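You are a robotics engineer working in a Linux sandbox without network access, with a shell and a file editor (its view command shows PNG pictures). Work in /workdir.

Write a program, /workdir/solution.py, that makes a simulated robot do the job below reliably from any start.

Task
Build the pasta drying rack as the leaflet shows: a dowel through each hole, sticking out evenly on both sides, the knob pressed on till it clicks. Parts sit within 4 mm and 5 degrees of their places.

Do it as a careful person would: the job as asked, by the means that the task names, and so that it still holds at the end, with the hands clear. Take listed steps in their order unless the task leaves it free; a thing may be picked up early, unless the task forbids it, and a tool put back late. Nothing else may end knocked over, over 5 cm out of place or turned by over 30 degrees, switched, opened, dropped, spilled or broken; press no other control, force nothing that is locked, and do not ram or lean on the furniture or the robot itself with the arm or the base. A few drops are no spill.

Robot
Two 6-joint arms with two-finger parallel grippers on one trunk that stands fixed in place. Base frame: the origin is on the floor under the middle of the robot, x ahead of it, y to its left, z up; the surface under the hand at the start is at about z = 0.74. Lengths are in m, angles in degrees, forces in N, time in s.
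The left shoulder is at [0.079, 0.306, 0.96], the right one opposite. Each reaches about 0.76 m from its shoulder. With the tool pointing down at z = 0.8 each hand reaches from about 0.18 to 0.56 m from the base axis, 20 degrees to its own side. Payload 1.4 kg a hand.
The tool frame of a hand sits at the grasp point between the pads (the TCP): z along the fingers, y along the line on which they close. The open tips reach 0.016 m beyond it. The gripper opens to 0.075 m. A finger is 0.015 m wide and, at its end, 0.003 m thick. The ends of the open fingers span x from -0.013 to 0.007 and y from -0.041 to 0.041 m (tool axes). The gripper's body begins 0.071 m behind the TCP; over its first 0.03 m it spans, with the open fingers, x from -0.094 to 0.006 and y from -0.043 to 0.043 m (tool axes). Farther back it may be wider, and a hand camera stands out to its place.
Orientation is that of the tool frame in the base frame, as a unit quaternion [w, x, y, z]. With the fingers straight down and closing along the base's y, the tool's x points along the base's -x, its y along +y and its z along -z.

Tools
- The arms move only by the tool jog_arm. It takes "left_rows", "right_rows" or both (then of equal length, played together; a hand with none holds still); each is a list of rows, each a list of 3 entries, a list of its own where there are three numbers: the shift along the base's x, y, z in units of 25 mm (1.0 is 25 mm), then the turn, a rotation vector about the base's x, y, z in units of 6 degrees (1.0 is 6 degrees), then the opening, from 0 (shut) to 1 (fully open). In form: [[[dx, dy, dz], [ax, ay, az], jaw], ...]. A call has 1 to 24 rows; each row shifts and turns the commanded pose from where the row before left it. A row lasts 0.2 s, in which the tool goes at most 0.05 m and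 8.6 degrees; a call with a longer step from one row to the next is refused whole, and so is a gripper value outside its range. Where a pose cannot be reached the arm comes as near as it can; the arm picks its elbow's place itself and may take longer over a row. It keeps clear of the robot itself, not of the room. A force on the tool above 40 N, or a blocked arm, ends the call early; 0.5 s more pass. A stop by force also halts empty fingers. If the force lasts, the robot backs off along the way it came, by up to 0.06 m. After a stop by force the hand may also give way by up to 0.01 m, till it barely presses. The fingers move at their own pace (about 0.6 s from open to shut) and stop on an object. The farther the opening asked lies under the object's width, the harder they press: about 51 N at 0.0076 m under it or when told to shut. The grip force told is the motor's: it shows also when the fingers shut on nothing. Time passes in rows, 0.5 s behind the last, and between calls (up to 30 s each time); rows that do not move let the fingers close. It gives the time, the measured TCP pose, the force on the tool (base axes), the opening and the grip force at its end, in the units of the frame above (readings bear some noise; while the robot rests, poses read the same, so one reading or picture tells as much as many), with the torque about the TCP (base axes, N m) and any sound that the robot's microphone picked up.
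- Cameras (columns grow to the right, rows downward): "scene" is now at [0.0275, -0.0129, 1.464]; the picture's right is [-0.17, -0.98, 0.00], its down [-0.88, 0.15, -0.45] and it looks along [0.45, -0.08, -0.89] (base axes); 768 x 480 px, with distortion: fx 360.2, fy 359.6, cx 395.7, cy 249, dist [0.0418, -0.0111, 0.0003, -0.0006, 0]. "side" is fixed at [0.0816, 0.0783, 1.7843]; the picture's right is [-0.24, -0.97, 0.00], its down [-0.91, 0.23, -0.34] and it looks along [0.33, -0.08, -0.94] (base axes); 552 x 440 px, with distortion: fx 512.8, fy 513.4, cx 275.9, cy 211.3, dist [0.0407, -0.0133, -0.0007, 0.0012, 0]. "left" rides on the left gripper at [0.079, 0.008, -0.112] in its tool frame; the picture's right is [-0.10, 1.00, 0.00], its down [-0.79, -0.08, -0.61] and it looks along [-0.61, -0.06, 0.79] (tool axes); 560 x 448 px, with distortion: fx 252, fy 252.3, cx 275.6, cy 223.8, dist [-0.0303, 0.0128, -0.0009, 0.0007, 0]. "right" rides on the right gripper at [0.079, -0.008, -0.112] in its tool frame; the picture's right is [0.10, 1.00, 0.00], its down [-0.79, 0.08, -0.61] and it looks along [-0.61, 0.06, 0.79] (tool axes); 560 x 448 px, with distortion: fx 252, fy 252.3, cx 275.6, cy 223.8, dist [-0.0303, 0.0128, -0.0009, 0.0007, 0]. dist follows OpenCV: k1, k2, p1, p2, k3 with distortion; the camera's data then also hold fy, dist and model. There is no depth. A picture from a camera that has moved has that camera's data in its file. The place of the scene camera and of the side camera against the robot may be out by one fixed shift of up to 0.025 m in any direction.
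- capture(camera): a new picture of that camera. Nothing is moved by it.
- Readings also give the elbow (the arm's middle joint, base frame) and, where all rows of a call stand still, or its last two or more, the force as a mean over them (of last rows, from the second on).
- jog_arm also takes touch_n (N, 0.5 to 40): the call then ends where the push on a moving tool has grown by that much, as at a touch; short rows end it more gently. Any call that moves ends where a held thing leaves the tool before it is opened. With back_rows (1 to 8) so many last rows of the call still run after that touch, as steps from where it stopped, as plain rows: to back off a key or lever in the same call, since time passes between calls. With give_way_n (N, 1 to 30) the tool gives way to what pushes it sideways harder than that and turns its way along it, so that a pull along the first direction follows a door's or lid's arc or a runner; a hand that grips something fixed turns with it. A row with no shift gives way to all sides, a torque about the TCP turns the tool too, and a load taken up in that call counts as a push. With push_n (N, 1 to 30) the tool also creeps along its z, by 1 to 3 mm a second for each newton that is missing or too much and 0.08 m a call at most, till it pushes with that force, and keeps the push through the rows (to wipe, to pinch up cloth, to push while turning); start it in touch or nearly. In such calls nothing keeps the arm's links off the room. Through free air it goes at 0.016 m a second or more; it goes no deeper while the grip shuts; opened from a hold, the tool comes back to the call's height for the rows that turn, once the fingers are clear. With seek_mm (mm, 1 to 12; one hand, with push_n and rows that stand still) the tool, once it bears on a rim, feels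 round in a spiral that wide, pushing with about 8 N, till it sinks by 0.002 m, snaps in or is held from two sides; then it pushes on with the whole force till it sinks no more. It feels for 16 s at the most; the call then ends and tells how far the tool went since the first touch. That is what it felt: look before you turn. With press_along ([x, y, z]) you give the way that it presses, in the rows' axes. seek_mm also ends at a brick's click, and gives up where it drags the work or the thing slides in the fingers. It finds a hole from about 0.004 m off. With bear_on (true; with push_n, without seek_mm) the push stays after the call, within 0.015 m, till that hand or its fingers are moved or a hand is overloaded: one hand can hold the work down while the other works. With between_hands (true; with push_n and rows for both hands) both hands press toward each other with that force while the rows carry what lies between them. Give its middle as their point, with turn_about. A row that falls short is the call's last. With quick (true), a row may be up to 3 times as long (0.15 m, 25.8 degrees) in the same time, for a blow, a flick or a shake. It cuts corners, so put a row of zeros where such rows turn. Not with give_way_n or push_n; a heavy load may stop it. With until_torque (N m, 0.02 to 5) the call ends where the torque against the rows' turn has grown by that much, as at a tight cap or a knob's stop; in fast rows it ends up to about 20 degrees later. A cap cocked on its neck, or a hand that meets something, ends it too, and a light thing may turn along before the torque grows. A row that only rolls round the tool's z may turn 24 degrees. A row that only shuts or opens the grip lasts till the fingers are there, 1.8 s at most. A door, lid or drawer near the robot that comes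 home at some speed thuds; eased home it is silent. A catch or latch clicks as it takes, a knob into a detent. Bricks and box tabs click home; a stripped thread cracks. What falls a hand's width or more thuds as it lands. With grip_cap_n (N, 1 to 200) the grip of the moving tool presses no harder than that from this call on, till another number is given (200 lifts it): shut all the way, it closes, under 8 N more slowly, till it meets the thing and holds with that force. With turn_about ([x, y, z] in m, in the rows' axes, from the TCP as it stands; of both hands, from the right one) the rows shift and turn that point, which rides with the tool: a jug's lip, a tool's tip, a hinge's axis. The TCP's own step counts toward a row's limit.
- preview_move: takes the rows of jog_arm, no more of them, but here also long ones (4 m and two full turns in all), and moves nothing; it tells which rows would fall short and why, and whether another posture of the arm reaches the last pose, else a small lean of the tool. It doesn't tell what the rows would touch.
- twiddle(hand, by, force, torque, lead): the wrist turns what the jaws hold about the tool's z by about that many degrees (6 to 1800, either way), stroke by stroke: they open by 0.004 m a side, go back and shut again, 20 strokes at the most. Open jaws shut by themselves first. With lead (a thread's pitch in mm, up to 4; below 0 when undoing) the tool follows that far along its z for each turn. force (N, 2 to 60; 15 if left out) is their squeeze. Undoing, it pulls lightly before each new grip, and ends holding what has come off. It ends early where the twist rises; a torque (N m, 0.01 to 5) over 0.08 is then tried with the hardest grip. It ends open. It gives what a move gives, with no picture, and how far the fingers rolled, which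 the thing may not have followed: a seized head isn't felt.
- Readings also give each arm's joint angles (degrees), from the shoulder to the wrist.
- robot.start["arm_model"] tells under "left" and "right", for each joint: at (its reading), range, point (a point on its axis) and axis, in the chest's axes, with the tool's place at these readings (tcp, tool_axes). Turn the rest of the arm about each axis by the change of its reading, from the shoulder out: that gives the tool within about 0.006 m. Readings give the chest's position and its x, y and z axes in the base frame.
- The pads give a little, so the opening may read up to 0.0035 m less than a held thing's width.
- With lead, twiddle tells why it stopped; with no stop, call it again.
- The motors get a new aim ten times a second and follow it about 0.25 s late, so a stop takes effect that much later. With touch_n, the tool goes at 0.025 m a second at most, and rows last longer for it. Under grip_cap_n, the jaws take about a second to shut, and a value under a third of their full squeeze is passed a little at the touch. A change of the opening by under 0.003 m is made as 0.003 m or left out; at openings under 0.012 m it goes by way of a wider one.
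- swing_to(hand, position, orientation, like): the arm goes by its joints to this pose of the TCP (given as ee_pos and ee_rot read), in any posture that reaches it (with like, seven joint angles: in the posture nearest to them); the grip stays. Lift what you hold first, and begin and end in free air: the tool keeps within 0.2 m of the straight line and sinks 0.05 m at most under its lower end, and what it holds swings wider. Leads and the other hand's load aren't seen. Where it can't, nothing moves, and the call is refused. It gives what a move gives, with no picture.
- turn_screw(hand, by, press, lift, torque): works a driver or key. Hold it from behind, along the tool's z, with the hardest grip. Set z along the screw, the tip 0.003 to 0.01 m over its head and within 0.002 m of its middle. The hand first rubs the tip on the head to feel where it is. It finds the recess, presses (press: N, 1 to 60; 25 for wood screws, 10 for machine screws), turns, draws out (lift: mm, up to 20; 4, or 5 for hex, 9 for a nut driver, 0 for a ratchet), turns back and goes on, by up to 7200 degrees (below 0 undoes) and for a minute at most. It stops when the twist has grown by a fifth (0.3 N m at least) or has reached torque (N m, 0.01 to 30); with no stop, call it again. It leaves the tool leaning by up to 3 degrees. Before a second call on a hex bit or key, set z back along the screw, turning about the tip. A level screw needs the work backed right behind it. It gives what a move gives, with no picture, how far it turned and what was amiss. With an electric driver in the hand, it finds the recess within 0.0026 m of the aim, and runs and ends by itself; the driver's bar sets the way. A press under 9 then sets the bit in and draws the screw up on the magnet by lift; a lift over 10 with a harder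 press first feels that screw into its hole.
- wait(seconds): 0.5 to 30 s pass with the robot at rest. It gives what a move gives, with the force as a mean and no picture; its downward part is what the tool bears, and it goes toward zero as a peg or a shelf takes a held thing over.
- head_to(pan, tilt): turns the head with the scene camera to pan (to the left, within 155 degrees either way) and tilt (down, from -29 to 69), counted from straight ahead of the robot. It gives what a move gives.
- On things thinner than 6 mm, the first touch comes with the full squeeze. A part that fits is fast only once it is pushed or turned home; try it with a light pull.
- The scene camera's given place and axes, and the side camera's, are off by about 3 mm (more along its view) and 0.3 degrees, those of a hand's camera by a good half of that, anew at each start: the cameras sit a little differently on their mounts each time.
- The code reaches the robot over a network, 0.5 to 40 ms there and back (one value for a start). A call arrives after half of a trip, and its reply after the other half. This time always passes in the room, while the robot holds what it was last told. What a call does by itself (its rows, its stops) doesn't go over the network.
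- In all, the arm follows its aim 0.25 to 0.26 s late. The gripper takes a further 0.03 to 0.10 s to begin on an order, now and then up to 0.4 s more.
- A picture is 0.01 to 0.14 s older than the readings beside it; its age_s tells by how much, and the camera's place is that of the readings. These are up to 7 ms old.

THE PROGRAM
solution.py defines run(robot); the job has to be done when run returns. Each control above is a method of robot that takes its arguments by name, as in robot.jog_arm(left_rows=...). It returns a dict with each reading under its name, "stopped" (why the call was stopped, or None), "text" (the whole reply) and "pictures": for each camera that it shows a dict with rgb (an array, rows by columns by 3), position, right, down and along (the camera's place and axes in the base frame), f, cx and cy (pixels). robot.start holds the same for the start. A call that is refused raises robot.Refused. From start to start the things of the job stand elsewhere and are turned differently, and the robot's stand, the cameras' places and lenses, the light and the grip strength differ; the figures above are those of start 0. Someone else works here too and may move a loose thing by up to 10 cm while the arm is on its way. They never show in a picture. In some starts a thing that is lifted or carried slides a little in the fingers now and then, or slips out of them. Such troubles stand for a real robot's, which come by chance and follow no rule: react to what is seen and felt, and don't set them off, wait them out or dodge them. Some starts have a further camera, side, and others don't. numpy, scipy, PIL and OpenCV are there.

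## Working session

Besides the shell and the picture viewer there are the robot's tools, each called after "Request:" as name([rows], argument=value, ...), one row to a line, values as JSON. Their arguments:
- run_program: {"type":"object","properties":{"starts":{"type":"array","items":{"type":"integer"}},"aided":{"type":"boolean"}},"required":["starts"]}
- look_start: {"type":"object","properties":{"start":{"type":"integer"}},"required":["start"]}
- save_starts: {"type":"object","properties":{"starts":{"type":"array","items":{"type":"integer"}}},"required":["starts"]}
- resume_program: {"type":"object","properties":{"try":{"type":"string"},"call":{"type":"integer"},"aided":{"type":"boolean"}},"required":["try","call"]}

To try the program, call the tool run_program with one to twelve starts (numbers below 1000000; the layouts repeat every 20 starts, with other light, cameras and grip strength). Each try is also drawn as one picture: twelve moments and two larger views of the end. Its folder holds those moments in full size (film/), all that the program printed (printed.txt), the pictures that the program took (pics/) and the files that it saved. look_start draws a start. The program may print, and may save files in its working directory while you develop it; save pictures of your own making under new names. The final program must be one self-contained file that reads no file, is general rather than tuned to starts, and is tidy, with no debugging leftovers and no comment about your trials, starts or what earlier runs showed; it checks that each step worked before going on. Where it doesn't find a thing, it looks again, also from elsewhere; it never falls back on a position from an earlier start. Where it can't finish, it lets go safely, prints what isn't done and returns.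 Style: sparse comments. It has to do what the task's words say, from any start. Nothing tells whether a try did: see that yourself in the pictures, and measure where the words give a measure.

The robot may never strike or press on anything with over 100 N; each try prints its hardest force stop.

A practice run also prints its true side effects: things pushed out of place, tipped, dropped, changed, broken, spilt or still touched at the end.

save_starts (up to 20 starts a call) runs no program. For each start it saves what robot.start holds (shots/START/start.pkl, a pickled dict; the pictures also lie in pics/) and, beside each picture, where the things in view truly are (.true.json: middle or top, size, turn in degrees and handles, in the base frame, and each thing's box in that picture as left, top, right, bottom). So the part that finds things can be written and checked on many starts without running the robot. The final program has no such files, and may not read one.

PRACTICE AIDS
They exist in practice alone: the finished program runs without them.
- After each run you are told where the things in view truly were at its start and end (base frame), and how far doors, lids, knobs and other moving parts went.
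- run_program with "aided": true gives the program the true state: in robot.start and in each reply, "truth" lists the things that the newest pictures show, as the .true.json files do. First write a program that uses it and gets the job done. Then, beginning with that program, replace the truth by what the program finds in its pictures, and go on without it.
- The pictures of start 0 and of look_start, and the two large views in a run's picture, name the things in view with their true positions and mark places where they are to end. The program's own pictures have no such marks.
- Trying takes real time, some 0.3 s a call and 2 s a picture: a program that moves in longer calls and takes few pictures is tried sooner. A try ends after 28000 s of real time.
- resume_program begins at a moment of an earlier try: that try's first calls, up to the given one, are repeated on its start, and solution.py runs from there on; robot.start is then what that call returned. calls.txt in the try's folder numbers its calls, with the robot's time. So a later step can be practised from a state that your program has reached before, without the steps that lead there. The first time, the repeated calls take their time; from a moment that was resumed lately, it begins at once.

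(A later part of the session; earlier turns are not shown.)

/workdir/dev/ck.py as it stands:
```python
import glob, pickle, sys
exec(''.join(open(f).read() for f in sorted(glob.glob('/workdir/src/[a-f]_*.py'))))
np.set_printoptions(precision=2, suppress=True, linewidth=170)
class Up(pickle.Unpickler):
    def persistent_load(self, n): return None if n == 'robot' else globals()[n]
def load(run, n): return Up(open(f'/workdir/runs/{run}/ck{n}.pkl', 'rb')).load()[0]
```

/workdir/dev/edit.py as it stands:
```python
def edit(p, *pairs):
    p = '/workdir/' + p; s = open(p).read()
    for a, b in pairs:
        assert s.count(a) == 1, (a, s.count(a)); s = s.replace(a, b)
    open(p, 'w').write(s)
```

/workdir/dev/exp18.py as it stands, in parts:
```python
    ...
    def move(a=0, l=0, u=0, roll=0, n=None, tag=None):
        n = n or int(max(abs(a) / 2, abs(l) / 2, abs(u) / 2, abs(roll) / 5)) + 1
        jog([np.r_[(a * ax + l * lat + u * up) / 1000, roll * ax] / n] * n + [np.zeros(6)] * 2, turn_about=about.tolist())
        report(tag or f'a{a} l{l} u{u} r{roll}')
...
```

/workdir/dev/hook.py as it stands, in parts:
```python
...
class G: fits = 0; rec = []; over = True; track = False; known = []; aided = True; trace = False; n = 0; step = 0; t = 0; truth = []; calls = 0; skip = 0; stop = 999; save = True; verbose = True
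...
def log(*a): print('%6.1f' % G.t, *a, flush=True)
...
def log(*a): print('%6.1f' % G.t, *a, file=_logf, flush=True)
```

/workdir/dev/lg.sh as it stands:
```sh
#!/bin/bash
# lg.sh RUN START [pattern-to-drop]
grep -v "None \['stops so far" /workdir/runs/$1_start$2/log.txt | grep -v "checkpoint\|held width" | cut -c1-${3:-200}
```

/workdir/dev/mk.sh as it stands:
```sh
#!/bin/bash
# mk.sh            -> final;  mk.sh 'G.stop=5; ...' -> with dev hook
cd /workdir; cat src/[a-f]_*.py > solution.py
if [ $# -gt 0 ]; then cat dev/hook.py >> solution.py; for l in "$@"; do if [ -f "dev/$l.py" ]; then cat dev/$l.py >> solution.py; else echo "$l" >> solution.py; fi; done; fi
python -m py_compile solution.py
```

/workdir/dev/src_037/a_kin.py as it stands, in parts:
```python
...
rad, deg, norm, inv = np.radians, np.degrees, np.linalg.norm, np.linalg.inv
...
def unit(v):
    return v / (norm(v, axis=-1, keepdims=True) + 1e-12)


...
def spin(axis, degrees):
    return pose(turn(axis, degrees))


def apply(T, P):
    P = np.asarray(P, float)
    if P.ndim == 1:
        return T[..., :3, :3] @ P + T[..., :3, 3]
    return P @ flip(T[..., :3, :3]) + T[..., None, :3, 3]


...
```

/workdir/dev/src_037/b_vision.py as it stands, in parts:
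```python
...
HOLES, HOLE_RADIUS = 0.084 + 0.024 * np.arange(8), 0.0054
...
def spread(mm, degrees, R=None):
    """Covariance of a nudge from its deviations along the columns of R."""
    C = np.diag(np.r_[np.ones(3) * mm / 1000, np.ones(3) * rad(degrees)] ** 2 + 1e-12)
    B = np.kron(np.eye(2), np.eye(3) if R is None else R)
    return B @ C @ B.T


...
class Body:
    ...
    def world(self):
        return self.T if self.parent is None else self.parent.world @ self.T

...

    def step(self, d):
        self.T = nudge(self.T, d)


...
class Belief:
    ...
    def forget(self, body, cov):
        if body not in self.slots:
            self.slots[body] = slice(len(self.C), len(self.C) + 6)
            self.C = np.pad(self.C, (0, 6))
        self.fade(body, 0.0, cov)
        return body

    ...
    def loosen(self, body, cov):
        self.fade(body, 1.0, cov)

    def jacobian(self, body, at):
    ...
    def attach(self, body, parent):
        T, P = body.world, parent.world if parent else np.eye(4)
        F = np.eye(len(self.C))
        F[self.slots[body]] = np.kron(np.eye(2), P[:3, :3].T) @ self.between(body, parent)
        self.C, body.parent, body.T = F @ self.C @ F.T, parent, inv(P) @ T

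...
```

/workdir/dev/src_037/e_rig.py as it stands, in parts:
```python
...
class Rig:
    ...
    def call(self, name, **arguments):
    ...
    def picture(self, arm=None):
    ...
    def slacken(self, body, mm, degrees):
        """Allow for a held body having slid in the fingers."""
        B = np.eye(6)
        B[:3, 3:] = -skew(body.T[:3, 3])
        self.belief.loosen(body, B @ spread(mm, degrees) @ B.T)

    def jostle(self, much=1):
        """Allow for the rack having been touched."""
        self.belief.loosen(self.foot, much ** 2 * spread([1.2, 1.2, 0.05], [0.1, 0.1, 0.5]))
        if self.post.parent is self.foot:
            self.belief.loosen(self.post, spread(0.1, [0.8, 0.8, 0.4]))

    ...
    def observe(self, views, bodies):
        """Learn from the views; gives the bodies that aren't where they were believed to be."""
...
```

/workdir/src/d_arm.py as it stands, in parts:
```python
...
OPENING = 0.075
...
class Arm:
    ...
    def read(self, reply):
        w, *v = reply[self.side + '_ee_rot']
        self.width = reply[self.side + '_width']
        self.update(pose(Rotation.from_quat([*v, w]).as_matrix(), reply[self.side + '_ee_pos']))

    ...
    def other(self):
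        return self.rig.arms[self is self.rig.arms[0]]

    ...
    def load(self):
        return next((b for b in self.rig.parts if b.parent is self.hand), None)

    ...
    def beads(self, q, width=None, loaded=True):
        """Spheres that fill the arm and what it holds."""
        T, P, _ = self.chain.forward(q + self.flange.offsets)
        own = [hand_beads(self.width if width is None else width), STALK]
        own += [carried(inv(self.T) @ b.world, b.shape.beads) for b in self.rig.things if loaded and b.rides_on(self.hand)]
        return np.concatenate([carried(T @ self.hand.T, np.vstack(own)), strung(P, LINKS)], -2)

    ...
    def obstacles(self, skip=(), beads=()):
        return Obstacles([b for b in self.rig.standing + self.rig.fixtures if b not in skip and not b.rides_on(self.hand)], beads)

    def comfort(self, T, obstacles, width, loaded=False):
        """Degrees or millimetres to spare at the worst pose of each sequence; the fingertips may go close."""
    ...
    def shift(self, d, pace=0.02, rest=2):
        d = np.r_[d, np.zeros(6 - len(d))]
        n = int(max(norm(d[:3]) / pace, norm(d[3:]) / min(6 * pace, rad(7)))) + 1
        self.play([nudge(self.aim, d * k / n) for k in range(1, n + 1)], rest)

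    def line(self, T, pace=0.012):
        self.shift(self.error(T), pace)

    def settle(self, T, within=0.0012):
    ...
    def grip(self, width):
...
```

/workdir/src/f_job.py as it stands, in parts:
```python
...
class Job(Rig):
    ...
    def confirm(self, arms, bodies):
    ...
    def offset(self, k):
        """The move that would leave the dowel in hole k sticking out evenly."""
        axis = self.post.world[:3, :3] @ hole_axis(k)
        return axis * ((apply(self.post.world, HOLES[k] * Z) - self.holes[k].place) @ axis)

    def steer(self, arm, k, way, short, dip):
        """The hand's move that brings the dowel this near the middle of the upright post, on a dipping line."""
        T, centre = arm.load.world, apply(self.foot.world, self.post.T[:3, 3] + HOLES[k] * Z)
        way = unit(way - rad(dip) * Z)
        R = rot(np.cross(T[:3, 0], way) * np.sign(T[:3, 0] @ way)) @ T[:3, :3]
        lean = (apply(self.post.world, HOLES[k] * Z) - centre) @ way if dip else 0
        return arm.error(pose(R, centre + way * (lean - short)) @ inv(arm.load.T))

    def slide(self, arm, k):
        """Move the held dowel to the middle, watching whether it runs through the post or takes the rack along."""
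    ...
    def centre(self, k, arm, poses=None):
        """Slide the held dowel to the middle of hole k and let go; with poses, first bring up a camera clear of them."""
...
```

```bash
cd /workdir; dev/lg.sh 045 32 260 | grep -v ERR
```

```text
 193.8 STEP 8 thread 0 0.0052
 193.8  pick d4 left grasp 14 comfort 16 [434.08 262.9  756.93]
 209.8  enter d4 left comfort 15 way [ 0.7   0.71 -0.03]
 221.6    TRUTH new dowel rest [ 397. -234.  748.] -91.0 @ pic 37
 237.1    inhand 42 d4 [ 0.5 -1.1  5.  -0.1  1.3  0.4]
 250.6  entered [-96.5 -97.4   1.9   0.7  -0.3   0.5]
 268.1  slide 137(1.4/0.1) 117(1.4/0.1) 99(1.9/0.5) 79(1.7/0.2) 58(1.7/0.2) 39(1.7/0.3) 19(1.8/0.8) 0(-1.8/-0.5) foot [-0.3  0.3  0. ]
 271.0    TRUE post [445.  22. 889.] 0:2.1 | est 2.3
 271.0 STEP 9 thread 1 0.0052
 271.0  pick d2 right grasp 15 comfort 21 [ 404.32 -170.41  756.54]
 295.4  enter d2 right comfort 20 way [ 0.7  -0.71 -0.03]
 329.4  entered [-96.5  97.    4.4   0.6  -0.2  -0.7]
 348.1  slide 136(1.6/0.0) 116(1.6/-0.0) 97(1.6/-0.0) 76(1.7/0.1) 56(1.7/-0.1) 35(1.6/-0.1) 14(1.7/-0.2) 1(2.0/0.4) 0(1.7/1.0) foot [-0.4  0.3  0. ]
 350.9    TRUE post [445.  21. 889.] 0:2.8 1:-0.7 | est 1.9 0.7
```

```bash
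cd /workdir; cat > dev/exp19.py <<'E'
_thread = Job.thread
def thread(self, k, within):
    if G.step == G.skip + 1:
        r = [r for r in pickle.load(open(f'/workdir/runs/{G.run}/rec.pkl', 'rb')) if r['views'][0][2] == G.pic][0]
        name, side = [(n, p) for n, (T, p) in r['things'].items() if p in ('left', 'right')][0]
        arm = self.arms[side == 'right']; d = self.dowels[int(name[1])]
        self.call('wait', seconds=0.5)
        for a in self.arms: a.aim = a.told; a.jaw = 0 if a is arm else OPENING
        self.foot.T = r['things']['f'][0]; self.post.T = inv(self.foot.T) @ r['things']['p'][0]
        d.parent, d.T = arm.hand, inv(arm.T) @ r['things'][name][0]; self.homes[d] = d.world
        self.belief.forget(d, spread(1.5, 0.5)); self.jostle(2); self.holes[k] = d; G.skip -= 1
        self.confirm([arm.other], [d, self.post, self.foot])
        self.centre(k, arm)
    return _thread(self, k, within)
Job.thread = thread
E
dev/lg.sh 037 29 260 | grep -v ERR | sed -n '/STEP 8/,$p' | head -12;  python dev/an35.py 037_start29 50 75 | cut -c1-150; python - <<'E'
import pickle
for r in pickle.load(open('/workdir/runs/037_start29/rec.pkl','rb')):
    v=r['views'][0]
    if 58<=v[2]<=75: print(v[0],v[1],v[2],r['t'], end=' | ')
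E
dev/mk.sh 'G.verbose=False; G.skip=7; G.run="037_start32"; G.stop=8; G.pic=53' exp19
```

```text
 216.6 STEP 8 thread 0 0.0052
 216.6  pick d3 right grasp 7 comfort 26 [ 487.18 -204.26  756.74]
 234.7  enter d3 right comfort 27 way [ 0.6   0.8  -0.03]
 267.3  entered [ -85.4 -114.6    2.3    2.3   -1.3    0.8]
 270.2    TRUTH moved rack foot [555. -59. 755.] -128.0 -> [569. -43. 755.] -128.0 @ pic 74
 270.2   see x2 74l d3 54/68 p 185/192 f 36/37 | moved [ 0.   0.2  2.8  1.4 -1.1  0. ] 
 272.7    TRUTH moved rack foot [569. -43. 755.] -128.0 -> [563. -50. 755.] -128.0 @ pic 75
 272.7   see x2 75l d3 54/64 p 149/160 f 36/39 | moved [-0.1  0.  -4.1 -1.7  1.3  0. ] 
 276.2    TRUTH moved rack foot [563. -50. 755.] -128.0 -> [571. -40. 755.] -128.0 @ pic 76
 276.2   see x2 76l d3 45/72 p 189/195 f 34/34 | moved [-0.4  0.4  1.  -0.1 -0.   0.2] 
 278.7    inhand 77 d3 [ 4.2 -0.  -2.3 -0.4 -0.4 -0.2]
 281.9    TRUTH moved rack foot [571. -40. 755.] -128.0 -> [576. -29. 755.] -130.0 @ pic 78
50 r confirm est dyaw 0.0 side 0.0 dip -0.0 | 
51 r confirm est dyaw 0.0 side 0.0 dip 0.0 | 
52 r confirm est dyaw 0.0 side 0.0 dip 0.0 | 
53 r confirm est dyaw 0.0 side 0.0 dip 0.0 | 
54 r confirm est dyaw 0.0 side 0.0 dip 0.0 | 
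55 r confirm est dyaw 0.0 side 0.0 dip 0.0 | 
56 r confirm est dyaw 0.0 side 0.0 dip 0.0 | 
60 r pick est dyaw 32.4 side -155.2 dip 0.3 | true dyaw 32.0 (d -6.0 est -4.5, p -38.0 est -36.8) along -25.6 z 797.0 foot -38.0 lean [-0.79  0.  ]
62 r line_up est dyaw -0.6 side -1.8 dip 1.2 | true dyaw 0.0 (d -38.0 est -37.6, p -38.0 est -37.0) along -173.4 z 838.0 foot -38.0 lean [-2.7  0. ]
64 l confirm est dyaw -0.6 side -1.6 dip 1.6 | true dyaw 0.0 (d -38.0 est -37.4, p -38.0 est -36.8) along -173.0 z 838.0 foot -38.0 lean [-3.63  0.  ]
65 l confirm est dyaw 0.3 side 0.6 dip 1.5 | true dyaw 1.0 (d -37.0 est -36.5, p -38.0 est -36.8) along -164.0 z 837.0 foot -38.0 lean [-3.49  0.  ]
66 l confirm est dyaw 0.4 side 1.1 dip 1.0 | true dyaw 1.0 (d -37.0 est -36.3, p -38.0 est -36.7) along -163.7 z 837.0 foot -38.0 lean [-2.27  0.  ]
67 l confirm est dyaw 0.6 side 3.0 dip 0.9 | true dyaw 1.0 (d -37.0 est -36.0, p -38.0 est -36.7) along -156.5 z 837.0 foot -38.0 lean [-2.01  0.  ]
68 l confirm est dyaw 0.6 side 1.3 dip 0.9 | true dyaw 1.0 (d -37.0 est -36.0, p -38.0 est -36.6) along -155.3 z 835.0 foot -38.0 lean [-2.05  0.  ]
69 l confirm est dyaw 0.5 side -1.4 dip 0.9 | true dyaw 1.0 (d -37.0 est -36.1, p -38.0 est -36.6) along -154.1 z 835.0 foot -38.0 lean [-2.14  0.  ]
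70 l confirm est dyaw 0.4 side -1.0 dip 1.0 | true dyaw 1.0 (d -37.0 est -36.2, p -38.0 est -36.6) along -154.6 z 834.0 foot -38.0 lean [-2.22  0.  ]
71 l confirm est dyaw 0.5 side -0.1 dip 0.8 | true dyaw 1.0 (d -37.0 est -36.1, p -38.0 est -36.6) along -154.8 z 836.0 foot -38.0 lean [-1.88  0.  ]
72 l confirm est dyaw 0.4 side 0.5 dip 1.0 | true dyaw 1.0 (d -37.0 est -36.1, p -38.0 est -36.6) along -155.2 z 835.0 foot -38.0 lean [-2.23  0.  ]
73 l confirm est dyaw 0.8 side 1.8 dip 0.9 | true dyaw 1.0 (d -37.0 est -36.0, p -38.0 est -36.8) along -144.7 z 835.0 foot -38.0 lean [ 2.09 -0.67]
74 l slide est dyaw 0.1 side 0.4 dip 1.0 | true dyaw 0.0 (d -38.0 est -37.1, p -38.0 est -37.1) along -144.8 z 836.0 foot -38.0 lean [ 2.36 -1.38]
75 l confirm est dyaw -0.2 side -3.3 dip 1.5 | true dyaw 0.0 (d -38.0 est -36.9, p -38.0 est -36.7) along -140.1 z 837.0 foot -38.0 lean [-8.83 -1.41]
166 right 58 227.2 | 169 right 59 229.6 | 174 right 60 234.7 | 178 right 62 238.4 | 183 left 64 244.9 | 185 left 65 246.3 | 188 left 66 251.9 | 190 left 67 253.7 | 192 left 68 254.9 | 194 left 69 256.4 | 196 left 70 257.7 | 198 left 71 259.0 | 200 left 72 260.3 | 203 left 73 267.3 | 206 left 74 270.2 | 208 left 75 272.7 | 
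```

Request:
resume_program(try="037_start32", call=169, aided=true)

```text
start 32: the program ran to its end; ended at 325 s after 29 calls; force stops 0; side effects: none; picture: runs/046_start32/film.png
truly, at the start (base frame, m): rack foot middle [0.462, 0.044, 0.755], turned 157.0 degrees; rack post middle [0.363, 0.175, 0.754], turned -90.0 degrees; long dowel middle [0.425, 0.377, 0.757], turned 3.0 degrees; long dowel middle [0.427, 0.337, 0.757], turned 3.0 degrees; long dowel middle [0.398, -0.174, 0.757], turned -1.0 degrees; long dowel middle [0.397, -0.214, 0.757], turned -1.0 degrees; long dowel middle [0.43, 0.297, 0.757], turned 3.0 degrees; long dowel middle [0.432, 0.258, 0.757], turned 3.0 degrees; long dowel middle [0.396, -0.254, 0.757], turned -1.0 degrees; long dowel middle [0.396, -0.293, 0.757], turned -1.0 degrees; red knob middle [0.312, -0.045, 0.756], turned 155.0 degrees; dowel rest middle [0.428, 0.317, 0.748], turned -87.0 degrees; dowel rest middle [0.397, -0.234, 0.748], turned -91.0 degrees; long peppermint stick middle [0.515, 0.446, 0.758], turned -90.0 degrees; leaflet middle [0.694, 0.04, 0.873], turned -90.0 degrees; short peppermint stick middle [0.32, 0.562, 0.769], turned -90.0 degrees
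truly, at the end (base frame, m): rack foot middle [0.459, 0.035, 0.755], turned -137.0 degrees; rack post middle [0.458, 0.035, 0.889], turned -137.0 degrees; long dowel middle [0.424, 0.378, 0.757], turned 4.0 degrees; long dowel middle [0.427, 0.338, 0.757], turned 4.0 degrees; long dowel middle [0.398, -0.174, 0.757], turned -1.0 degrees; long dowel middle [0.397, -0.214, 0.757], turned -1.0 degrees; long dowel middle [0.429, 0.298, 0.757], turned 4.0 degrees; long dowel middle [0.457, 0.033, 0.832], turned -137.0 degrees; long dowel middle [0.396, -0.254, 0.757], turned -1.0 degrees; long dowel middle [0.396, -0.293, 0.757], turned -1.0 degrees; red knob middle [0.312, -0.045, 0.756], turned 155.0 degrees; dowel rest middle [0.397, -0.234, 0.748], turned -91.0 degrees; leaflet middle [0.694, 0.04, 0.873], turned -90.0 degrees; dowel rest middle [0.428, 0.318, 0.748], turned -86.0 degrees
```

```bash
cd /workdir; dev/lg.sh 046 32 360 | grep -v ERR
```

```text
 193.8 STEP 8 thread 0 0.0052
 263.9    TRUTH new long dowel [427. 338. 757.] 4.0 @ pic 33
 263.9    TRUTH new long dowel [ 398. -174.  757.] -1.0 @ pic 33
 263.9    TRUTH new long dowel [ 397. -214.  757.] -1.0 @ pic 33
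 263.9    TRUTH new long dowel [429. 298. 757.] 4.0 @ pic 33
 263.9    TRUTH new long dowel [ 396. -254.  757.] -1.0 @ pic 33
 263.9    TRUTH new long dowel [ 396. -293.  757.] -1.0 @ pic 33
 263.9    TRUTH new dowel rest [428. 318. 748.] -86.0 @ pic 33
 267.0    TRUTH moved rack foot [451.  29. 755.] -136.0 -> [456.  33. 755.] -137.0 @ pic 34
 267.0   see x2 34r d4 44/61 p 143/154 f 55/56 | moved [-3.7  1.2  3.5  1.  -0.9  1.5] 
 292.4    TRUTH moved rack foot [456.  33. 755.] -137.0 -> [459.  35. 755.] -137.0 @ pic 37
 321.9  slide 100(1.9/1.3) JAM 89(1.2/0.9) TW 76(1.6/1.8) TW 53(1.3/0.8) TW 32(1.2/0.4) TW 13(1.9/1.3) TW 0(-1.6/-1.1) foot [ 7.8  5.4 -1. ]
 324.7    TRUE post [458.  35. 889.] 0:-2.1 | est -3.2
```

```bash
cd /workdir; dev/mk.sh 'G.verbose=False; G.skip=7; G.run="037_start29"; G.stop=8; G.pic=74' exp19
```

```text
(no output)
```

Request:
resume_program(try="037_start29", call=206, aided=true)

```text
start 29: the program ran to its end; ended at 413 s after 59 calls; force stops 0; side effects: none; picture: runs/047_start29/film.png
truly, at the start (base frame, m): rack foot middle [0.558, -0.061, 0.755], turned -127.0 degrees; rack post middle [0.493, 0.107, 0.754], turned -95.0 degrees; long dowel middle [0.498, 0.319, 0.757], turned 6.0 degrees; long dowel middle [0.502, 0.279, 0.757], turned 6.0 degrees; long dowel middle [0.483, -0.214, 0.757], turned -5.0 degrees; long dowel middle [0.48, -0.254, 0.757], turned -5.0 degrees; long dowel middle [0.506, 0.239, 0.757], turned 6.0 degrees; long dowel middle [0.511, 0.201, 0.757], turned 6.0 degrees; long dowel middle [0.476, -0.293, 0.757], turned -5.0 degrees; long dowel middle [0.473, -0.332, 0.757], turned -5.0 degrees; red knob middle [0.361, -0.004, 0.756], turned -156.0 degrees; short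 peppermint stick middle [0.42, 0.512, 0.769], turned -90.0 degrees; gingerbread man middle [0.395, 0.568, 0.778], turned -90.0 degrees; fir tree cookie middle [0.445, 0.568, 0.779], turned -90.0 degrees; short peppermint stick middle [0.47, 0.512, 0.769], turned -90.0 degrees; cookie rack middle [0.445, 0.55, 0.747], turned -90.0 degrees
truly, at the end (base frame, m): rack foot middle [0.609, 0.032, 0.755], turned -134.0 degrees; rack post middle [0.609, 0.033, 0.889], turned -134.0 degrees; long dowel middle [0.498, 0.319, 0.757], turned 6.0 degrees; long dowel middle [0.502, 0.279, 0.757], turned 6.0 degrees; long dowel middle [0.61, 0.034, 0.831], turned 46.0 degrees; long dowel middle [0.48, -0.254, 0.757], turned -5.0 degrees; long dowel middle [0.506, 0.239, 0.757], turned 6.0 degrees; long dowel middle [0.511, 0.201, 0.757], turned 6.0 degrees; long dowel middle [0.476, -0.293, 0.757], turned -5.0 degrees; long dowel middle [0.473, -0.332, 0.757], turned -5.0 degrees; red knob middle [0.361, -0.004, 0.756], turned -156.0 degrees; dowel rest middle [0.478, -0.273, 0.748], turned -95.0 degrees; leaflet middle [0.811, 0.037, 0.873], turned -91.0 degrees; dowel rest middle [0.504, 0.26, 0.748], turned -84.0 degrees
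```

```bash
cd /workdir; dev/lg.sh 047 29 360 | grep -v "ERR\|TRUTH new"
```

```text
 216.6 STEP 8 thread 0 0.0052
 274.0    TRUTH moved rack foot [569. -43. 755.] -128.0 -> [578. -28. 755.] -128.0 @ pic 59
 274.0   see x1 59l d3 69/75 p 211/214 f 28/29 | moved [-0.2  0.1  1.1  0.4 -0.3  0.1] 
 289.3    TRUTH moved rack foot [578. -28. 755.] -128.0 -> [584. -12. 755.] -130.0 @ pic 61
 289.3    TRUTH moved leaflet [776.  32. 873.] -90.0 -> [785.  34. 873.] -90.0 @ pic 61
 289.3   see x1 61l d3 72/81 p 207/218 f 12/14 | moved [-0.2  0.1  0.9  0.4 -0.3  0.2] 
 304.5    TRUTH moved rack foot [584. -12. 755.] -130.0 -> [591.   0. 755.] -132.0 @ pic 63
 304.5    TRUTH moved leaflet [785.  34. 873.] -90.0 -> [792.  35. 873.] -90.0 @ pic 63
 304.5   see x2 63l d3 80/87 p 173/177 f 16/26 | moved [-0.   0.1  0.8  0.4 -0.3  0. ] 
 320.2    TRUTH moved rack foot [591.   0. 755.] -132.0 -> [599.  16. 755.] -132.0 @ pic 65
 320.2    TRUTH moved leaflet [792.  35. 873.] -90.0 -> [801.  36. 873.] -90.0 @ pic 65
 320.2   see x1 65l d3 85/90 p 112/115 f 19/23 | moved [-0.1  0.1  1.   0.4 -0.3  0.1] 
 335.5    TRUTH moved rack foot [599.  16. 755.] -132.0 -> [607.  29. 755.] -133.0 @ pic 67
 335.5    TRUTH moved leaflet [801.  36. 873.] -90.0 -> [809.  37. 873.] -91.0 @ pic 67
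 335.5   see x1 67l d3 83/90 p 56/57 f 16/17 | moved [-0.2  0.2  1.4  0.6 -0.5  0.2] 
 360.8    TRUTH moved rack foot [607.  29. 755.] -133.0 -> [609.  32. 755.] -134.0 @ pic 70
 409.8  slide 143(1.7/2.2) JAM 142(1.4/2.2) TW JAM 138(1.3/2.1) TW JAM 138(1.5/2.2) TW JAM 135(1.6/2.0) TW JAM 133(1.4/1.8) TW 113(2.5/1.9) TW 96(1.4/2.1) TW 73(1.5/1.5) TW 50(1.9/0.9) TW 30(1.1/0.5) TW 11(1.3/0.4) TW 1(-1.5/-0.3) foot [40.7 74.5 -6.1]
 412.6    TRUE post [609.  33. 889.] 0:1.4 | est 2.0
```

```bash
cd /workdir; cat > dev/e18a.py <<'E'
RUN, PIC = '037_start29', 74
def script(move, S, jog, report):
    pivot = S['pivot']
    move(a=-6); move(a=-4)
    move(roll=10); move(roll=-20); move(roll=10)
    move(a=4); move(a=4)
    move(roll=20); move(roll=-40); move(roll=40); move(roll=-40); move(roll=20)
    move(a=4, roll=20); move(a=4, roll=-40); move(a=4, roll=40); move(a=4, roll=-40); move(roll=20)
    move(a=-6)
    for d in (1.5, 1.5, -4.5, -1.5, -1.5, 4.5): pivot(dip=d, at=0.135)
    for d in (1.5, 1.5, -4.5, -1.5, 3): pivot(yaw=d, at=0.135)
    move(a=5); move(a=5)
E
cat src/a_kin.py dev/exp18.py dev/e18a.py > solution.py
```

```text
(no output)
```

Request:
resume_program(try="037_start29", call=206, aided=true)

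```text
start 29: the program ran to its end; ended at 334 s after 64 calls; force stops 0; side effects: rack dowel is still touched; picture: runs/048_start29/film.png
truly, at the start (base frame, m): rack foot middle [0.558, -0.061, 0.755], turned -127.0 degrees; rack post middle [0.493, 0.107, 0.754], turned -95.0 degrees; long dowel middle [0.498, 0.319, 0.757], turned 6.0 degrees; long dowel middle [0.502, 0.279, 0.757], turned 6.0 degrees; long dowel middle [0.483, -0.214, 0.757], turned -5.0 degrees; long dowel middle [0.48, -0.254, 0.757], turned -5.0 degrees; long dowel middle [0.506, 0.239, 0.757], turned 6.0 degrees; long dowel middle [0.511, 0.201, 0.757], turned 6.0 degrees; long dowel middle [0.476, -0.293, 0.757], turned -5.0 degrees; long dowel middle [0.473, -0.332, 0.757], turned -5.0 degrees; red knob middle [0.361, -0.004, 0.756], turned -156.0 degrees; short peppermint stick middle [0.42, 0.512, 0.769], turned -90.0 degrees; gingerbread man middle [0.395, 0.568, 0.778], turned -90.0 degrees; fir tree cookie middle [0.445, 0.568, 0.779], turned -90.0 degrees; short peppermint stick middle [0.47, 0.512, 0.769], turned -90.0 degrees; cookie rack middle [0.445, 0.55, 0.747], turned -90.0 degrees
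truly, at the end (base frame, m): rack foot middle [0.574, -0.037, 0.755], turned -128.0 degrees; rack post middle [0.577, -0.034, 0.889], turned -128.0 degrees; long dowel middle [0.498, 0.319, 0.757], turned 6.0 degrees; long dowel middle [0.502, 0.279, 0.757], turned 6.0 degrees; long dowel middle [0.498, -0.133, 0.835], turned 52.0 degrees; long dowel middle [0.48, -0.254, 0.757], turned -5.0 degrees; long dowel middle [0.506, 0.239, 0.757], turned 6.0 degrees; long dowel middle [0.511, 0.201, 0.757], turned 6.0 degrees; long dowel middle [0.476, -0.293, 0.757], turned -5.0 degrees; long dowel middle [0.473, -0.332, 0.757], turned -5.0 degrees; red knob middle [0.361, -0.004, 0.756], turned -156.0 degrees; dowel rest middle [0.478, -0.273, 0.748], turned -95.0 degrees; dowel rest middle [0.504, 0.26, 0.748], turned -84.0 degrees; leaflet middle [0.776, 0.032, 0.873], turned -90.0 degrees
1.5 -479. ] in hole -132.1 [52.0, -128.0, -128.0] told [10.9  0.5 -2.9]
a4 l0 u0 r40   d [-125.6    0.4   80. ] p [ -0.6  -4.2 134. ] foot [ 311.5 -479. ] in hole -125.3 [52.0, -128.0, -128.0] told [16.7 -3.   1. ]
a4 l0 u0 r-40  d [-124.4    3.8   78. ] p [  1.2   3.4 134. ] foot [ 311.5 -479. ] in hole -125.1 [52.0, -128.0, -128.0] told [18.8  0.4 -3.9]
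a0 l0 u0 r20   d [-123.6   -0.6   80. ] p [  3.6  -4.8 135. ] foot [ 311.5 -479. ] in hole -125.8 [52.0, -128.0, -128.0] told [19.8 -3.8 -0.2]
a-6 l0 u0 r0   d [-126.4   -0.2   79. ] p [ -0.6  -4.2 134. ] foot [ 311.5 -479. ] in hole -126.0 [52.0, -128.0, -128.0] told [16.  -3.9 -1.2]
dip1.5 yaw0    d [-124.2    0.2   83. ] p [  1.6  -3.8 134. ] foot [ 310.7 -479.6] in hole -125.2 [52.0, -128.0, -128.0] told [17.2 -3.8  5.4]
dip1.5 yaw0    d [-123.4    0.8   86. ] p [  3.2  -2.6 135. ] foot [ 310.7 -479.6] in hole -125.3 [52.0, -128.0, -128.0] told [18.7 -3.7 11.6]
dip-4.5 yaw0   d [-124.8    1.    77. ] p [  1.  -3. 134.] foot [ 310.7 -479.6] in hole -125.4 [52.0, -128.0, -128.0] told [16.4 -4.1 -5.9]
dip-1.5 yaw0   d [-126.2    1.2   74. ] p [ -1.  -2. 134.] foot [ 310.7 -479.6] in hole -125.6 [52.0, -128.0, -128.0] told [ 16.1  -3.1 -12. ]
dip-1.5 yaw0   d [-127.     0.6   70. ] p [ -3.  -1. 134.] foot [ 310.7 -479.6] in hole -125.2 [52.0, -128.0, -128.0] told [ 14.4  -3.9 -19.3]
dip4.5 yaw0    d [-123.4    0.8   80. ] p [  3.4  -1.2 134. ] foot [ 310.7 -479.6] in hole -125.4 [52.0, -128.0, -128.0] told [18.8 -2.7  0. ]
dip0 yaw1.5    d [-123.6   -0.6   81. ] p [  3.4  -1.2 134. ] foot [ 310.7 -479.6] in hole -125.6 [53.0, -128.0, -128.0] told [17.7 -6.5  0.9]
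dip0 yaw1.5    d [-124.    -3.4   80. ] p [  2.6  -1.8 134. ] foot [ 310.7 -479.6] in hole -125.6 [54.0, -128.0, -128.0] told [ 17.2 -13.2   0.2]
dip0 yaw-4.5   d [-123.6    4.4   79. ] p [  3.6   0.2 134. ] foot [ 310.7 -479.6] in hole -125.8 [51.0, -128.0, -128.0] told [19.   4.2 -1.5]
dip0 yaw-1.5   d [-123.8    8.    79. ] p [  3.   1. 134.] foot [ 310.7 -479.6] in hole -125.6 [49.0, -129.0, -128.0] told [18.8  9.8 -1.2]
dip0 yaw3      d [-123.8    3.    80. ] p [  4.2  -0.6 134. ] foot [ 310.7 -479.6] in hole -126.3 [52.0, -128.0, -128.0] told [18.  -0.9 -1. ]
a5 l0 u0 r0    d [-123.2    2.2   80. ] p [  4.2  -0.6 134. ] foot [ 312.1 -479.8] in hole -125.7 [52.0, -128.0, -128.0] told [21.  -0.7 -0.7]
a5 l0 u0 r0    d [-122.4    2.8   80. ] p [  4.2  -0.6 134. ] foot [ 316.4 -480.4] in hole -124.9 [52.0, -128.0, -128.0] told [25.5 -0.6 -1.2]
```

```bash
cd /workdir; cat runs/048_start29/printed.txt | cut -c1-200 | head -20
```

```text
start          d [-141.     2.5   81. ] p [  4.8  -1.4 135. ] foot [ 308.5 -480. ] in hole -143.9 [52.0, -128.0, -128.0] told [0. 0. 0.]
a-6 l0 u0 r0   d [-142.4    2.7   80. ] p [  2.  -1. 135.] foot [ 308.5 -480. ] in hole -143.6 [52.0, -128.0, -128.0] told [-3.1 -1.1 -0.1]
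a-4 l0 u0 r0   d [-144.6    2.3   80. ] p [ -1.6  -1.2 135. ] foot [ 308.5 -480. ] in hole -143.7 [52.0, -129.0, -128.0] told [-5.5 -1.7  0.6]
a0 l0 u0 r10   d [-143.4    0.7   81. ] p [  0.2  -3.6 134. ] foot [ 308.5 -480. ] in hole -143.5 [52.0, -128.0, -128.0] told [-4.  -3.3  2.5]
a0 l0 u0 r-20  d [-145.     4.5   82. ] p [ -2.2   4.6 135. ] foot [ 308.5 -480. ] in hole -143.7 [52.0, -128.0, -128.0] told [-4.6  0.6  2.4]
a0 l0 u0 r10   d [-143.4    0.7   82. ] p [  1.6  -3.8 135. ] foot [ 308.5 -480. ] in hole -144.4 [52.0, -128.0, -128.0] told [-2.7 -3.2  3.4]
a4 l0 u0 r0    d [-141.2    1.1   82. ] p [  4.6  -2.8 135. ] foot [ 308.5 -480. ] in hole -144.0 [52.0, -128.0, -128.0] told [-0.4 -2.4  2.1]
a4 l0 u0 r0    d [-141.2    1.1   81. ] p [  5.2  -3.6 135. ] foot [ 310.7 -479.6] in hole -144.3 [52.0, -128.0, -128.0] told [ 2.2 -1.2  1.8]
a0 l0 u0 r20   d [-137.6    1.4   81. ] p [  0.4  -2.2 134. ] foot [ 311.5 -479. ] in hole -137.8 [52.0, -128.0, -128.0] told [ 4.8 -2.7  2.5]
a0 l0 u0 r-40  d [-139.4    3.8   80. ] p [ -1.6   3.8 135. ] foot [ 311.5 -479. ] in hole -138.4 [52.0, -128.0, -128.0] told [ 3.5  0.8 -1.3]
a0 l0 u0 r40   d [-135.6    0.4   81. ] p [  0.6  -0.8 134. ] foot [ 311.5 -479. ] in hole -136.0 [52.0, -128.0, -128.0] told [ 6.7 -3.4  2.3]
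a0 l0 u0 r-40  d [-139.4    3.8   80. ] p [ -3.8   3.4 135. ] foot [ 311.5 -479. ] in hole -137.1 [52.0, -128.0, -128.0] told [ 3.4  0.5 -0.6]
a0 l0 u0 r20   d [-137.2   -0.8   81. ] p [  0.  -5. 134.] foot [ 311.5 -479. ] in hole -137.2 [52.0, -128.0, -128.0] told [ 4.9 -4.5  2.2]
a4 l0 u0 r20   d [-132.     0.6   80. ] p [  0.6  -0.8 134. ] foot [ 311.5 -479. ] in hole -132.4 [52.0, -128.0, -128.0] told [10.3 -3.3  1.8]
a4 l0 u0 r-40  d [-132.2    4.2   79. ] p [ -0.2   3.6 134. ] foot [ 311.5 -479. ] in hole -132.1 [52.0, -128.0, -128.0] told [10.9  0.5 -2.9]
a4 l0 u0 r40   d [-125.6    0.4   80. ] p [ -0.6  -4.2 134. ] foot [ 311.5 -479. ] in hole -125.3 [52.0, -128.0, -128.0] told [16.7 -3.   1. ]
a4 l0 u0 r-40  d [-124.4    3.8   78. ] p [  1.2   3.4 134. ] foot [ 311.5 -479. ] in hole -125.1 [52.0, -128.0, -128.0] told [18.8  0.4 -3.9]
a0 l0 u0 r20   d [-123.6   -0.6   80. ] p [  3.6  -4.8 135. ] foot [ 311.5 -479. ] in hole -125.8 [52.0, -128.0, -128.0] told [19.8 -3.8 -0.2]
a-6 l0 u0 r0   d [-126.4   -0.2   79. ] p [ -0.6  -4.2 134. ] foot [ 311.5 -479. ] in hole -126.0 [52.0, -128.0, -128.0] told [16.  -3.9 -1.2]
dip1.5 yaw0    d [-124.2    0.2   83. ] p [  1.6  -3.8 134. ] foot [ 310.7 -479.6] in hole -125.2 [52.0, -128.0, -128.0] told [17.2 -3.8  5.4]
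```

```bash
cd /workdir; cat > dev/an36.py <<'E'
exec(open('/workdir/dev/ck.py').read())
import re
for d in sorted(sum([glob.glob(f'/workdir/runs/{r}_start*') for r in sys.argv[1:]], [])):
    try: rec = pickle.load(open(d + '/rec.pkl', 'rb'))
    except Exception: continue
    lines = open(d + '/log.txt').read().split('\n'); out = []
    ent = [(float(l.split()[0]), i) for i, l in enumerate(lines) if ' entered' in l]
    for t, i in ent:
        r = min(rec, key=lambda r: abs(r['t'] - t))
        held = [k for k, (T, p) in r['things'].items() if p in ('left', 'right') and k[0] == 'd']
        if not held: continue
        D, P = r['things'][held[0]][0], r['things']['p'][0]
        w = D[:3, 0]; roll = deg(np.arctan2(np.cross(Z, D[:3, 2]) @ w, D[2, 2]))
        sl = next((l for l in lines[i:] if ' slide ' in l), '')
        leans = [float(x) for x in re.findall(r'/(-?[\d.]+)\)', sl)]
        out.append('%4.0f%s%s' % (roll, 'J' if 'JAM' in sl else ' ', '(%.1f)' % np.median(leans[:6]) if leans else ''))
    print(d[-11:], *out)
E
python dev/an36.py 033 034 035 036 037
```

```text
/035_start1   45 (0.8)  -45 (0.1)   45 (0.3)  -45 (0.0)   45 (0.6)  -45 (-0.1)   45 (1.4)  -30 (0.1)
/035_start3   45 (-0.1)  -45 (0.2)   44 (0.1)  -30 (-0.1)   44 (-0.1)  -45 (0.9)   30 (0.2)  -30 (1.6)
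/035_start5   44 (0.2)  -30 (0.6)   75 (1.6)  -45 (0.1)   60 (1.7)  -45 (1.5)   30 (1.7)  -29 (0.5)
/035_start6   60 (0.2)  -45 (0.2)   45 (0.2)  -45 (-0.1)   60 (1.5)  -45 (0.1)   59 (0.1)  -30 (0.0)
/035_start7   45 (-0.1)  -45 (0.0)   30 (-0.1)  -45 (0.2)   45 (0.0)  -45 (-0.2)   29 (0.1)  -60 (0.4)
/035_start8   60 (0.4)  -46 (0.1)   45 (0.1)  -45 (0.1)   45 (0.2)  -45 (0.5)   45 (0.8)  -45 (-0.2)Traceback (most recent call last):
  File "/workdir/dev/an36.py", line 12, in <module>
    D, P = r['things'][held[0]][0], r['things']['p'][0]
                                    ~~~~~~~~~~~^^^^^
KeyError: 'p'
```

```bash
cd /workdir; sed -i "s/if not held: continue/if not held or 'p' not in r['things']: continue/" dev/an36.py; python dev/an36.py 037 038 039 040 041 045; grep -l JAM runs/*/log.txt
```

```text
037_start29    0J(0.0)
037_start30   60 (0.2)  -60 (0.1)   60 (0.2)  -60 (0.2)   60 (0.2)  -60 (1.6)   60 (0.1)  -60 (0.9)
037_start31   59 (0.1)  -46 (0.1)   60 (0.9)  -45 (0.2)   75 (0.3)  -45 (-0.2)   75 (1.1)  -30 (0.1)
037_start32  -30J(1.4)
037_start33  -44 (0.2)   45 (0.0)  -44 (0.3)   60 (0.5)  -44 (0.3)  -60 (0.0)  -44 (0.3)  -60 (0.0)
037_start34   44 (-0.2)  -30 (-0.2)   45 (0.6)  -45 (-0.2)   45 (-0.2)  -45 (0.4)   60 (0.2)  -30 (0.6)
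037_start35   45 (0.0)  -45 (0.0)   45 (1.1)  -45 (-0.1)   45 (-0.1)  -45 (-0.1)   60 (0.3)  -45 (-0.1)
037_start36   44 (0.8)  -45 (1.2)   45 (1.7)  -45 (-0.1)   44 (1.8)  -45 (-0.2)   44 (1.3)  -30 (0.8)
038_start32  -30J(0.1)
039_start32  -30 
040_start32  -29 
041_start32  -30 
045_start32  -30 (0.2)   45 (0.0)
runs/033_start1/log.txt
runs/033_start4/log.txt
runs/033_start6/log.txt
runs/037_start29/log.txt
runs/037_start32/log.txt
runs/038_start32/log.txt
runs/046_start32/log.txt
runs/047_start29/log.txt
```

```bash
cd /workdir; cat > dev/exp20.py <<'E'
def centre(self, k, arm):
    dowel = self.holes[k]; bodies = [dowel, self.post, self.foot]; way = unit(self.offset(k) * [1, 1, 0])
    if dowel.world[:3, 0] @ way < 0: dowel.T = dowel.T @ spin(Z, 180)
    def roll(): D = dowel.world; return deg(np.arctan2(np.cross(Z, D[:3, 2]) @ D[:3, 0], D[2, 2]))
    def look():
        self.jostle(); self.belief.loosen(self.foot, spread([3, 0, 0], 0, np.c_[way, np.cross(Z, way), Z])); self.slacken(dowel, 0.3, 0.15)
        self.observe([self.picture(arm.other)], bodies)
    def lean(): return deg(self.post.world[:3, 2] @ np.c_[way, np.cross(Z, way)]).round(1)
    def to(r):
        while abs(r - roll()) > 3:
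            T = dowel.world @ spin(X, np.clip(r - roll(), -15, 15)) @ inv(dowel.T)
            c = arm.comfort(T[None, None], arm.obstacles(beads=arm.other.beads(arm.other.q, loaded=False)), arm.width)[0]
            if c < -3: log('no room', r, c); return False
            arm.line(T); look(); arm.shift(self.steer(arm, k, way, norm(self.offset(k)), 1e-9), 0.004); look()
        return True
    def test():
        a, l0 = norm(self.offset(k)), lean(); s = 1 if a > 0.1 else -1
        arm.shift(s * 0.010 * way, 0.003); look(); b, l = norm(self.offset(k)), lean()
        log('ROLL %.0f' % roll(), 'offset %.1f -> %.1f' % (a * 1e3, b * 1e3), 'lean', l0, l, 'FREE' if abs(a - b) > 0.003 else 'TIGHT')
        if abs(a - b) < 0.003: arm.shift(-s * 0.010 * way, 0.003); look()
    arm.shift(-0.008 * way, 0.003); look()
    for r in G.rolls:
        if to(r): test()
    raise Stop
Job.centre = centre
G.rolls = [25, 35, 45, 55, 65, 75, 90, 45, 30, 22, 15, 8, 0, -15, -25, -32, -40, -50, -60, -75, -90]
E
dev/mk.sh 'G.verbose=False; G.skip=7; G.run="037_start29"; G.stop=8; G.pic=74' exp19 exp20
```

```text
(no output)
```

Request:
resume_program(try="037_start29", call=206, aided=true)

```text
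start 29: the program ran to its end; ended at 346 s after 86 calls; force stops 0; side effects: rack dowel is still touched; picture: runs/049_start29/film.png
truly, at the start (base frame, m): rack foot middle [0.558, -0.061, 0.755], turned -127.0 degrees; rack post middle [0.493, 0.107, 0.754], turned -95.0 degrees; long dowel middle [0.498, 0.319, 0.757], turned 6.0 degrees; long dowel middle [0.502, 0.279, 0.757], turned 6.0 degrees; long dowel middle [0.483, -0.214, 0.757], turned -5.0 degrees; long dowel middle [0.48, -0.254, 0.757], turned -5.0 degrees; long dowel middle [0.506, 0.239, 0.757], turned 6.0 degrees; long dowel middle [0.511, 0.201, 0.757], turned 6.0 degrees; long dowel middle [0.476, -0.293, 0.757], turned -5.0 degrees; long dowel middle [0.473, -0.332, 0.757], turned -5.0 degrees; red knob middle [0.361, -0.004, 0.756], turned -156.0 degrees; short peppermint stick middle [0.42, 0.512, 0.769], turned -90.0 degrees; gingerbread man middle [0.395, 0.568, 0.778], turned -90.0 degrees; fir tree cookie middle [0.445, 0.568, 0.779], turned -90.0 degrees; short peppermint stick middle [0.47, 0.512, 0.769], turned -90.0 degrees; cookie rack middle [0.445, 0.55, 0.747], turned -90.0 degrees
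truly, at the end (base frame, m): rack foot middle [0.555, -0.038, 0.755], turned -126.0 degrees; rack post middle [0.555, -0.032, 0.89], turned -126.0 degrees; long dowel middle [0.498, 0.319, 0.757], turned 6.0 degrees; long dowel middle [0.502, 0.279, 0.757], turned 6.0 degrees; long dowel middle [0.501, -0.11, 0.834], turned 55.0 degrees; long dowel middle [0.48, -0.254, 0.757], turned -5.0 degrees; long dowel middle [0.506, 0.239, 0.757], turned 6.0 degrees; long dowel middle [0.511, 0.201, 0.757], turned 6.0 degrees; long dowel middle [0.476, -0.293, 0.757], turned -5.0 degrees; long dowel middle [0.473, -0.332, 0.757], turned -5.0 degrees; red knob middle [0.361, -0.004, 0.756], turned -156.0 degrees; dowel rest middle [0.478, -0.273, 0.748], turned -95.0 degrees; dowel rest middle [0.504, 0.26, 0.748], turned -84.0 degrees; leaflet middle [0.776, 0.032, 0.873], turned -90.0 degrees
```

```bash
cd /workdir; dev/lg.sh 049 29 360 | grep -v "ERR\|TRUTH new"
```

```text
 216.6 STEP 8 thread 0 0.0052
 282.0 ROLL 25 offset 142.7 -> 133.7 lean [0.1 1.8] [0.4 1.8] FREE
 287.3 ROLL 35 offset 132.7 -> 125.6 lean [0.3 1.8] [1.  1.9] FREE
 292.5 ROLL 45 offset 123.0 -> 115.3 lean [1.1 2. ] [1.5 2. ] FREE
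 292.5 no room 55 -11.140041136054496
 292.5 no room 65 -18.17738191677038
 292.5 no room 75 -18.17738191677038
 292.5 no room 90 -18.17738191677038
 294.5 ROLL 45 offset 115.3 -> 106.8 lean [1.5 2. ] [2.  2.1] FREE
 300.0 ROLL 30 offset 104.8 -> 97.7 lean [1.6 2. ] [2. 2.] FREE
 305.1 ROLL 22 offset 96.0 -> 99.9 lean [1.6 2.1] [-0.7  2. ] FREE
 310.1 ROLL 15 offset 100.7 -> 93.2 lean [-0.8  2. ] [0.3 2. ] FREE
 315.2    TRUTH moved rack foot [569. -43. 755.] -128.0 -> [564. -43. 755.] -128.0 @ pic 83
 315.2   see x1 83l d3 64/84 p 177/184 f 38/38 | moved [ 0.   0.3 -0.8 -0.3  0.2  0.1] 
 315.2 ROLL 8 offset 92.2 -> 93.8 lean [0.2 2.1] [-0.3  2. ] TIGHT
 322.4    TRUTH moved rack foot [564. -43. 755.] -128.0 -> [561. -44. 755.] -127.0 @ pic 87
 322.4 ROLL -0 offset 91.5 -> 91.9 lean [2.  2.1] [0.1 2.1] TIGHT
 329.8 ROLL -15 offset 90.7 -> 90.7 lean [1.7 2.1] [-0.1  2.1] TIGHT
 337.0    TRUTH moved rack foot [561. -44. 755.] -127.0 -> [555. -43. 755.] -127.0 @ pic 95
 337.0   see x1 95l d3 64/81 p 153/157 f 38/38 | moved [ 0.2  0.8 -1.5 -0.6  0.4  0.1] 
 337.0 ROLL -25 offset 90.2 -> 90.6 lean [2.  2.2] [-0.4  2.1] TIGHT
 339.0    TRUTH moved rack foot [555. -43. 755.] -127.0 -> [557. -40. 755.] -126.0 @ pic 96
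 344.0 ROLL -32 offset 89.6 -> 90.1 lean [1.9 2.2] [0.3 2.1] TIGHT
 346.3 no room -40 -8.945420160969151
 346.3 no room -50 -13.867808462052915
 346.3 no room -60 -13.867808462052915
 346.3 no room -75 -13.867808462052915
 346.3 no room -90 -13.867808462052915
```

```bash
cd /workdir; python - <<'E'
exec(open('dev/edit.py').read())
edit('src/b_vision.py', ("""    def step(self, d):
        for body, s in self.slots.items():
""", """    def pin(self, rod, other, at, play):
        \"\"\"Take in that the rod's axis runs through this point of the other body.\"\"\"
        across = rod.world[:3, 1:3].T
        J = across @ (self.jacobian(rod, at) - self.jacobian(other, at))[:3]
        K = self.C @ J.T @ inv(J @ self.C @ J.T + play ** 2 * np.eye(2))
        self.step(K @ across @ (at - rod.place))
        self.C = self.C - K @ J @ self.C

    def step(self, d):
        for body, s in self.slots.items():
"""))
edit('src/f_job.py', ("""            self.slacken(dowel, 0.3, 0.15)

        for _ in range(20):""", """            self.slacken(dowel, 0.3, 0.15)
            self.belief.pin(dowel, self.post, apply(self.post.world, HOLES[k] * Z), 0.0005)

        for _ in range(20):"""))
E
cat > dev/exp20.py <<'E'
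def centre(self, k, arm):
    dowel = self.holes[k]; bodies = [dowel, self.post, self.foot]; way = unit(self.offset(k) * [1, 1, 0])
    if dowel.world[:3, 0] @ way < 0: dowel.T = dowel.T @ spin(Z, 180)
    G.own = 0
    def roll(): D = dowel.world; return deg(np.arctan2(np.cross(Z, D[:3, 2]) @ D[:3, 0], D[2, 2]))
    def off(): return self.offset(k) @ way
    def look():
        self.jostle(); self.belief.loosen(self.foot, spread([3, 0, 0], 0, np.c_[way, np.cross(Z, way), Z])); self.slacken(dowel, 0.3, 0.15)
        self.belief.pin(dowel, self.post, apply(self.post.world, HOLES[k] * Z), 0.0005)
        self.observe([self.picture(arm.other)], bodies)
    def lean(): return deg(self.post.world[:3, 2] @ np.c_[way, np.cross(Z, way)]).round(1)
    def to(r):
        while abs(r - roll()) > 3:
            T = dowel.world @ spin(X, np.clip(r - roll(), -15, 15)) @ inv(dowel.T)
            c = arm.comfort(T[None, None], arm.obstacles(beads=arm.other.beads(arm.other.q, loaded=False)), arm.width)[0]
            if c < -3: log('no room', r, c); return False
            arm.line(T); look(); arm.shift(self.steer(arm, k, way, off(), 1e-9), 0.004); look()
        return True
    def test():
        a, l0 = off(), lean(); s = 1 if a > 0.0 else -1
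        arm.shift(s * 0.010 * way, 0.003); look(); b, l = off(), lean()
        log('ROLL %.0f own %.0f' % (roll(), roll() + G.own), 'offset %.1f -> %.1f' % (a * 1e3, b * 1e3), 'lean', l0, l, 'FREE' if abs(a - b) > 0.003 else 'TIGHT')
        if abs(a - b) < 0.003: arm.shift(-s * 0.010 * way, 0.003); look()
    arm.shift(-0.008 * way, 0.003); look()
    to(30); self.slide(arm, k)
    for n in range(9):
        for r in (30, 15, 0):
            if to(r): test()
        arm.shift(self.steer(arm, k, way, off(), 1e-9), 0.004); look()
        T, r0, D = dowel.T, roll(), dowel.world
        self.belief.attach(dowel, self.post); arm.grip(0.03)
        for a in (15, 30, 45): arm.line(D @ spin(X, a) @ inv(T))
        arm.settle(D @ spin(X, 45) @ inv(T)); arm.grip(0); dowel.T = dowel.T @ spin(X, 45); self.belief.attach(dowel, arm.hand); G.own -= 45
        self.slacken(dowel, 1, 0.7); look()
    raise Stop
Job.centre = centre
E
dev/mk.sh 'G.verbose=False; G.skip=7; G.run="037_start29"; G.stop=8; G.pic=74' exp19 exp20
```

```text
(no output)
```

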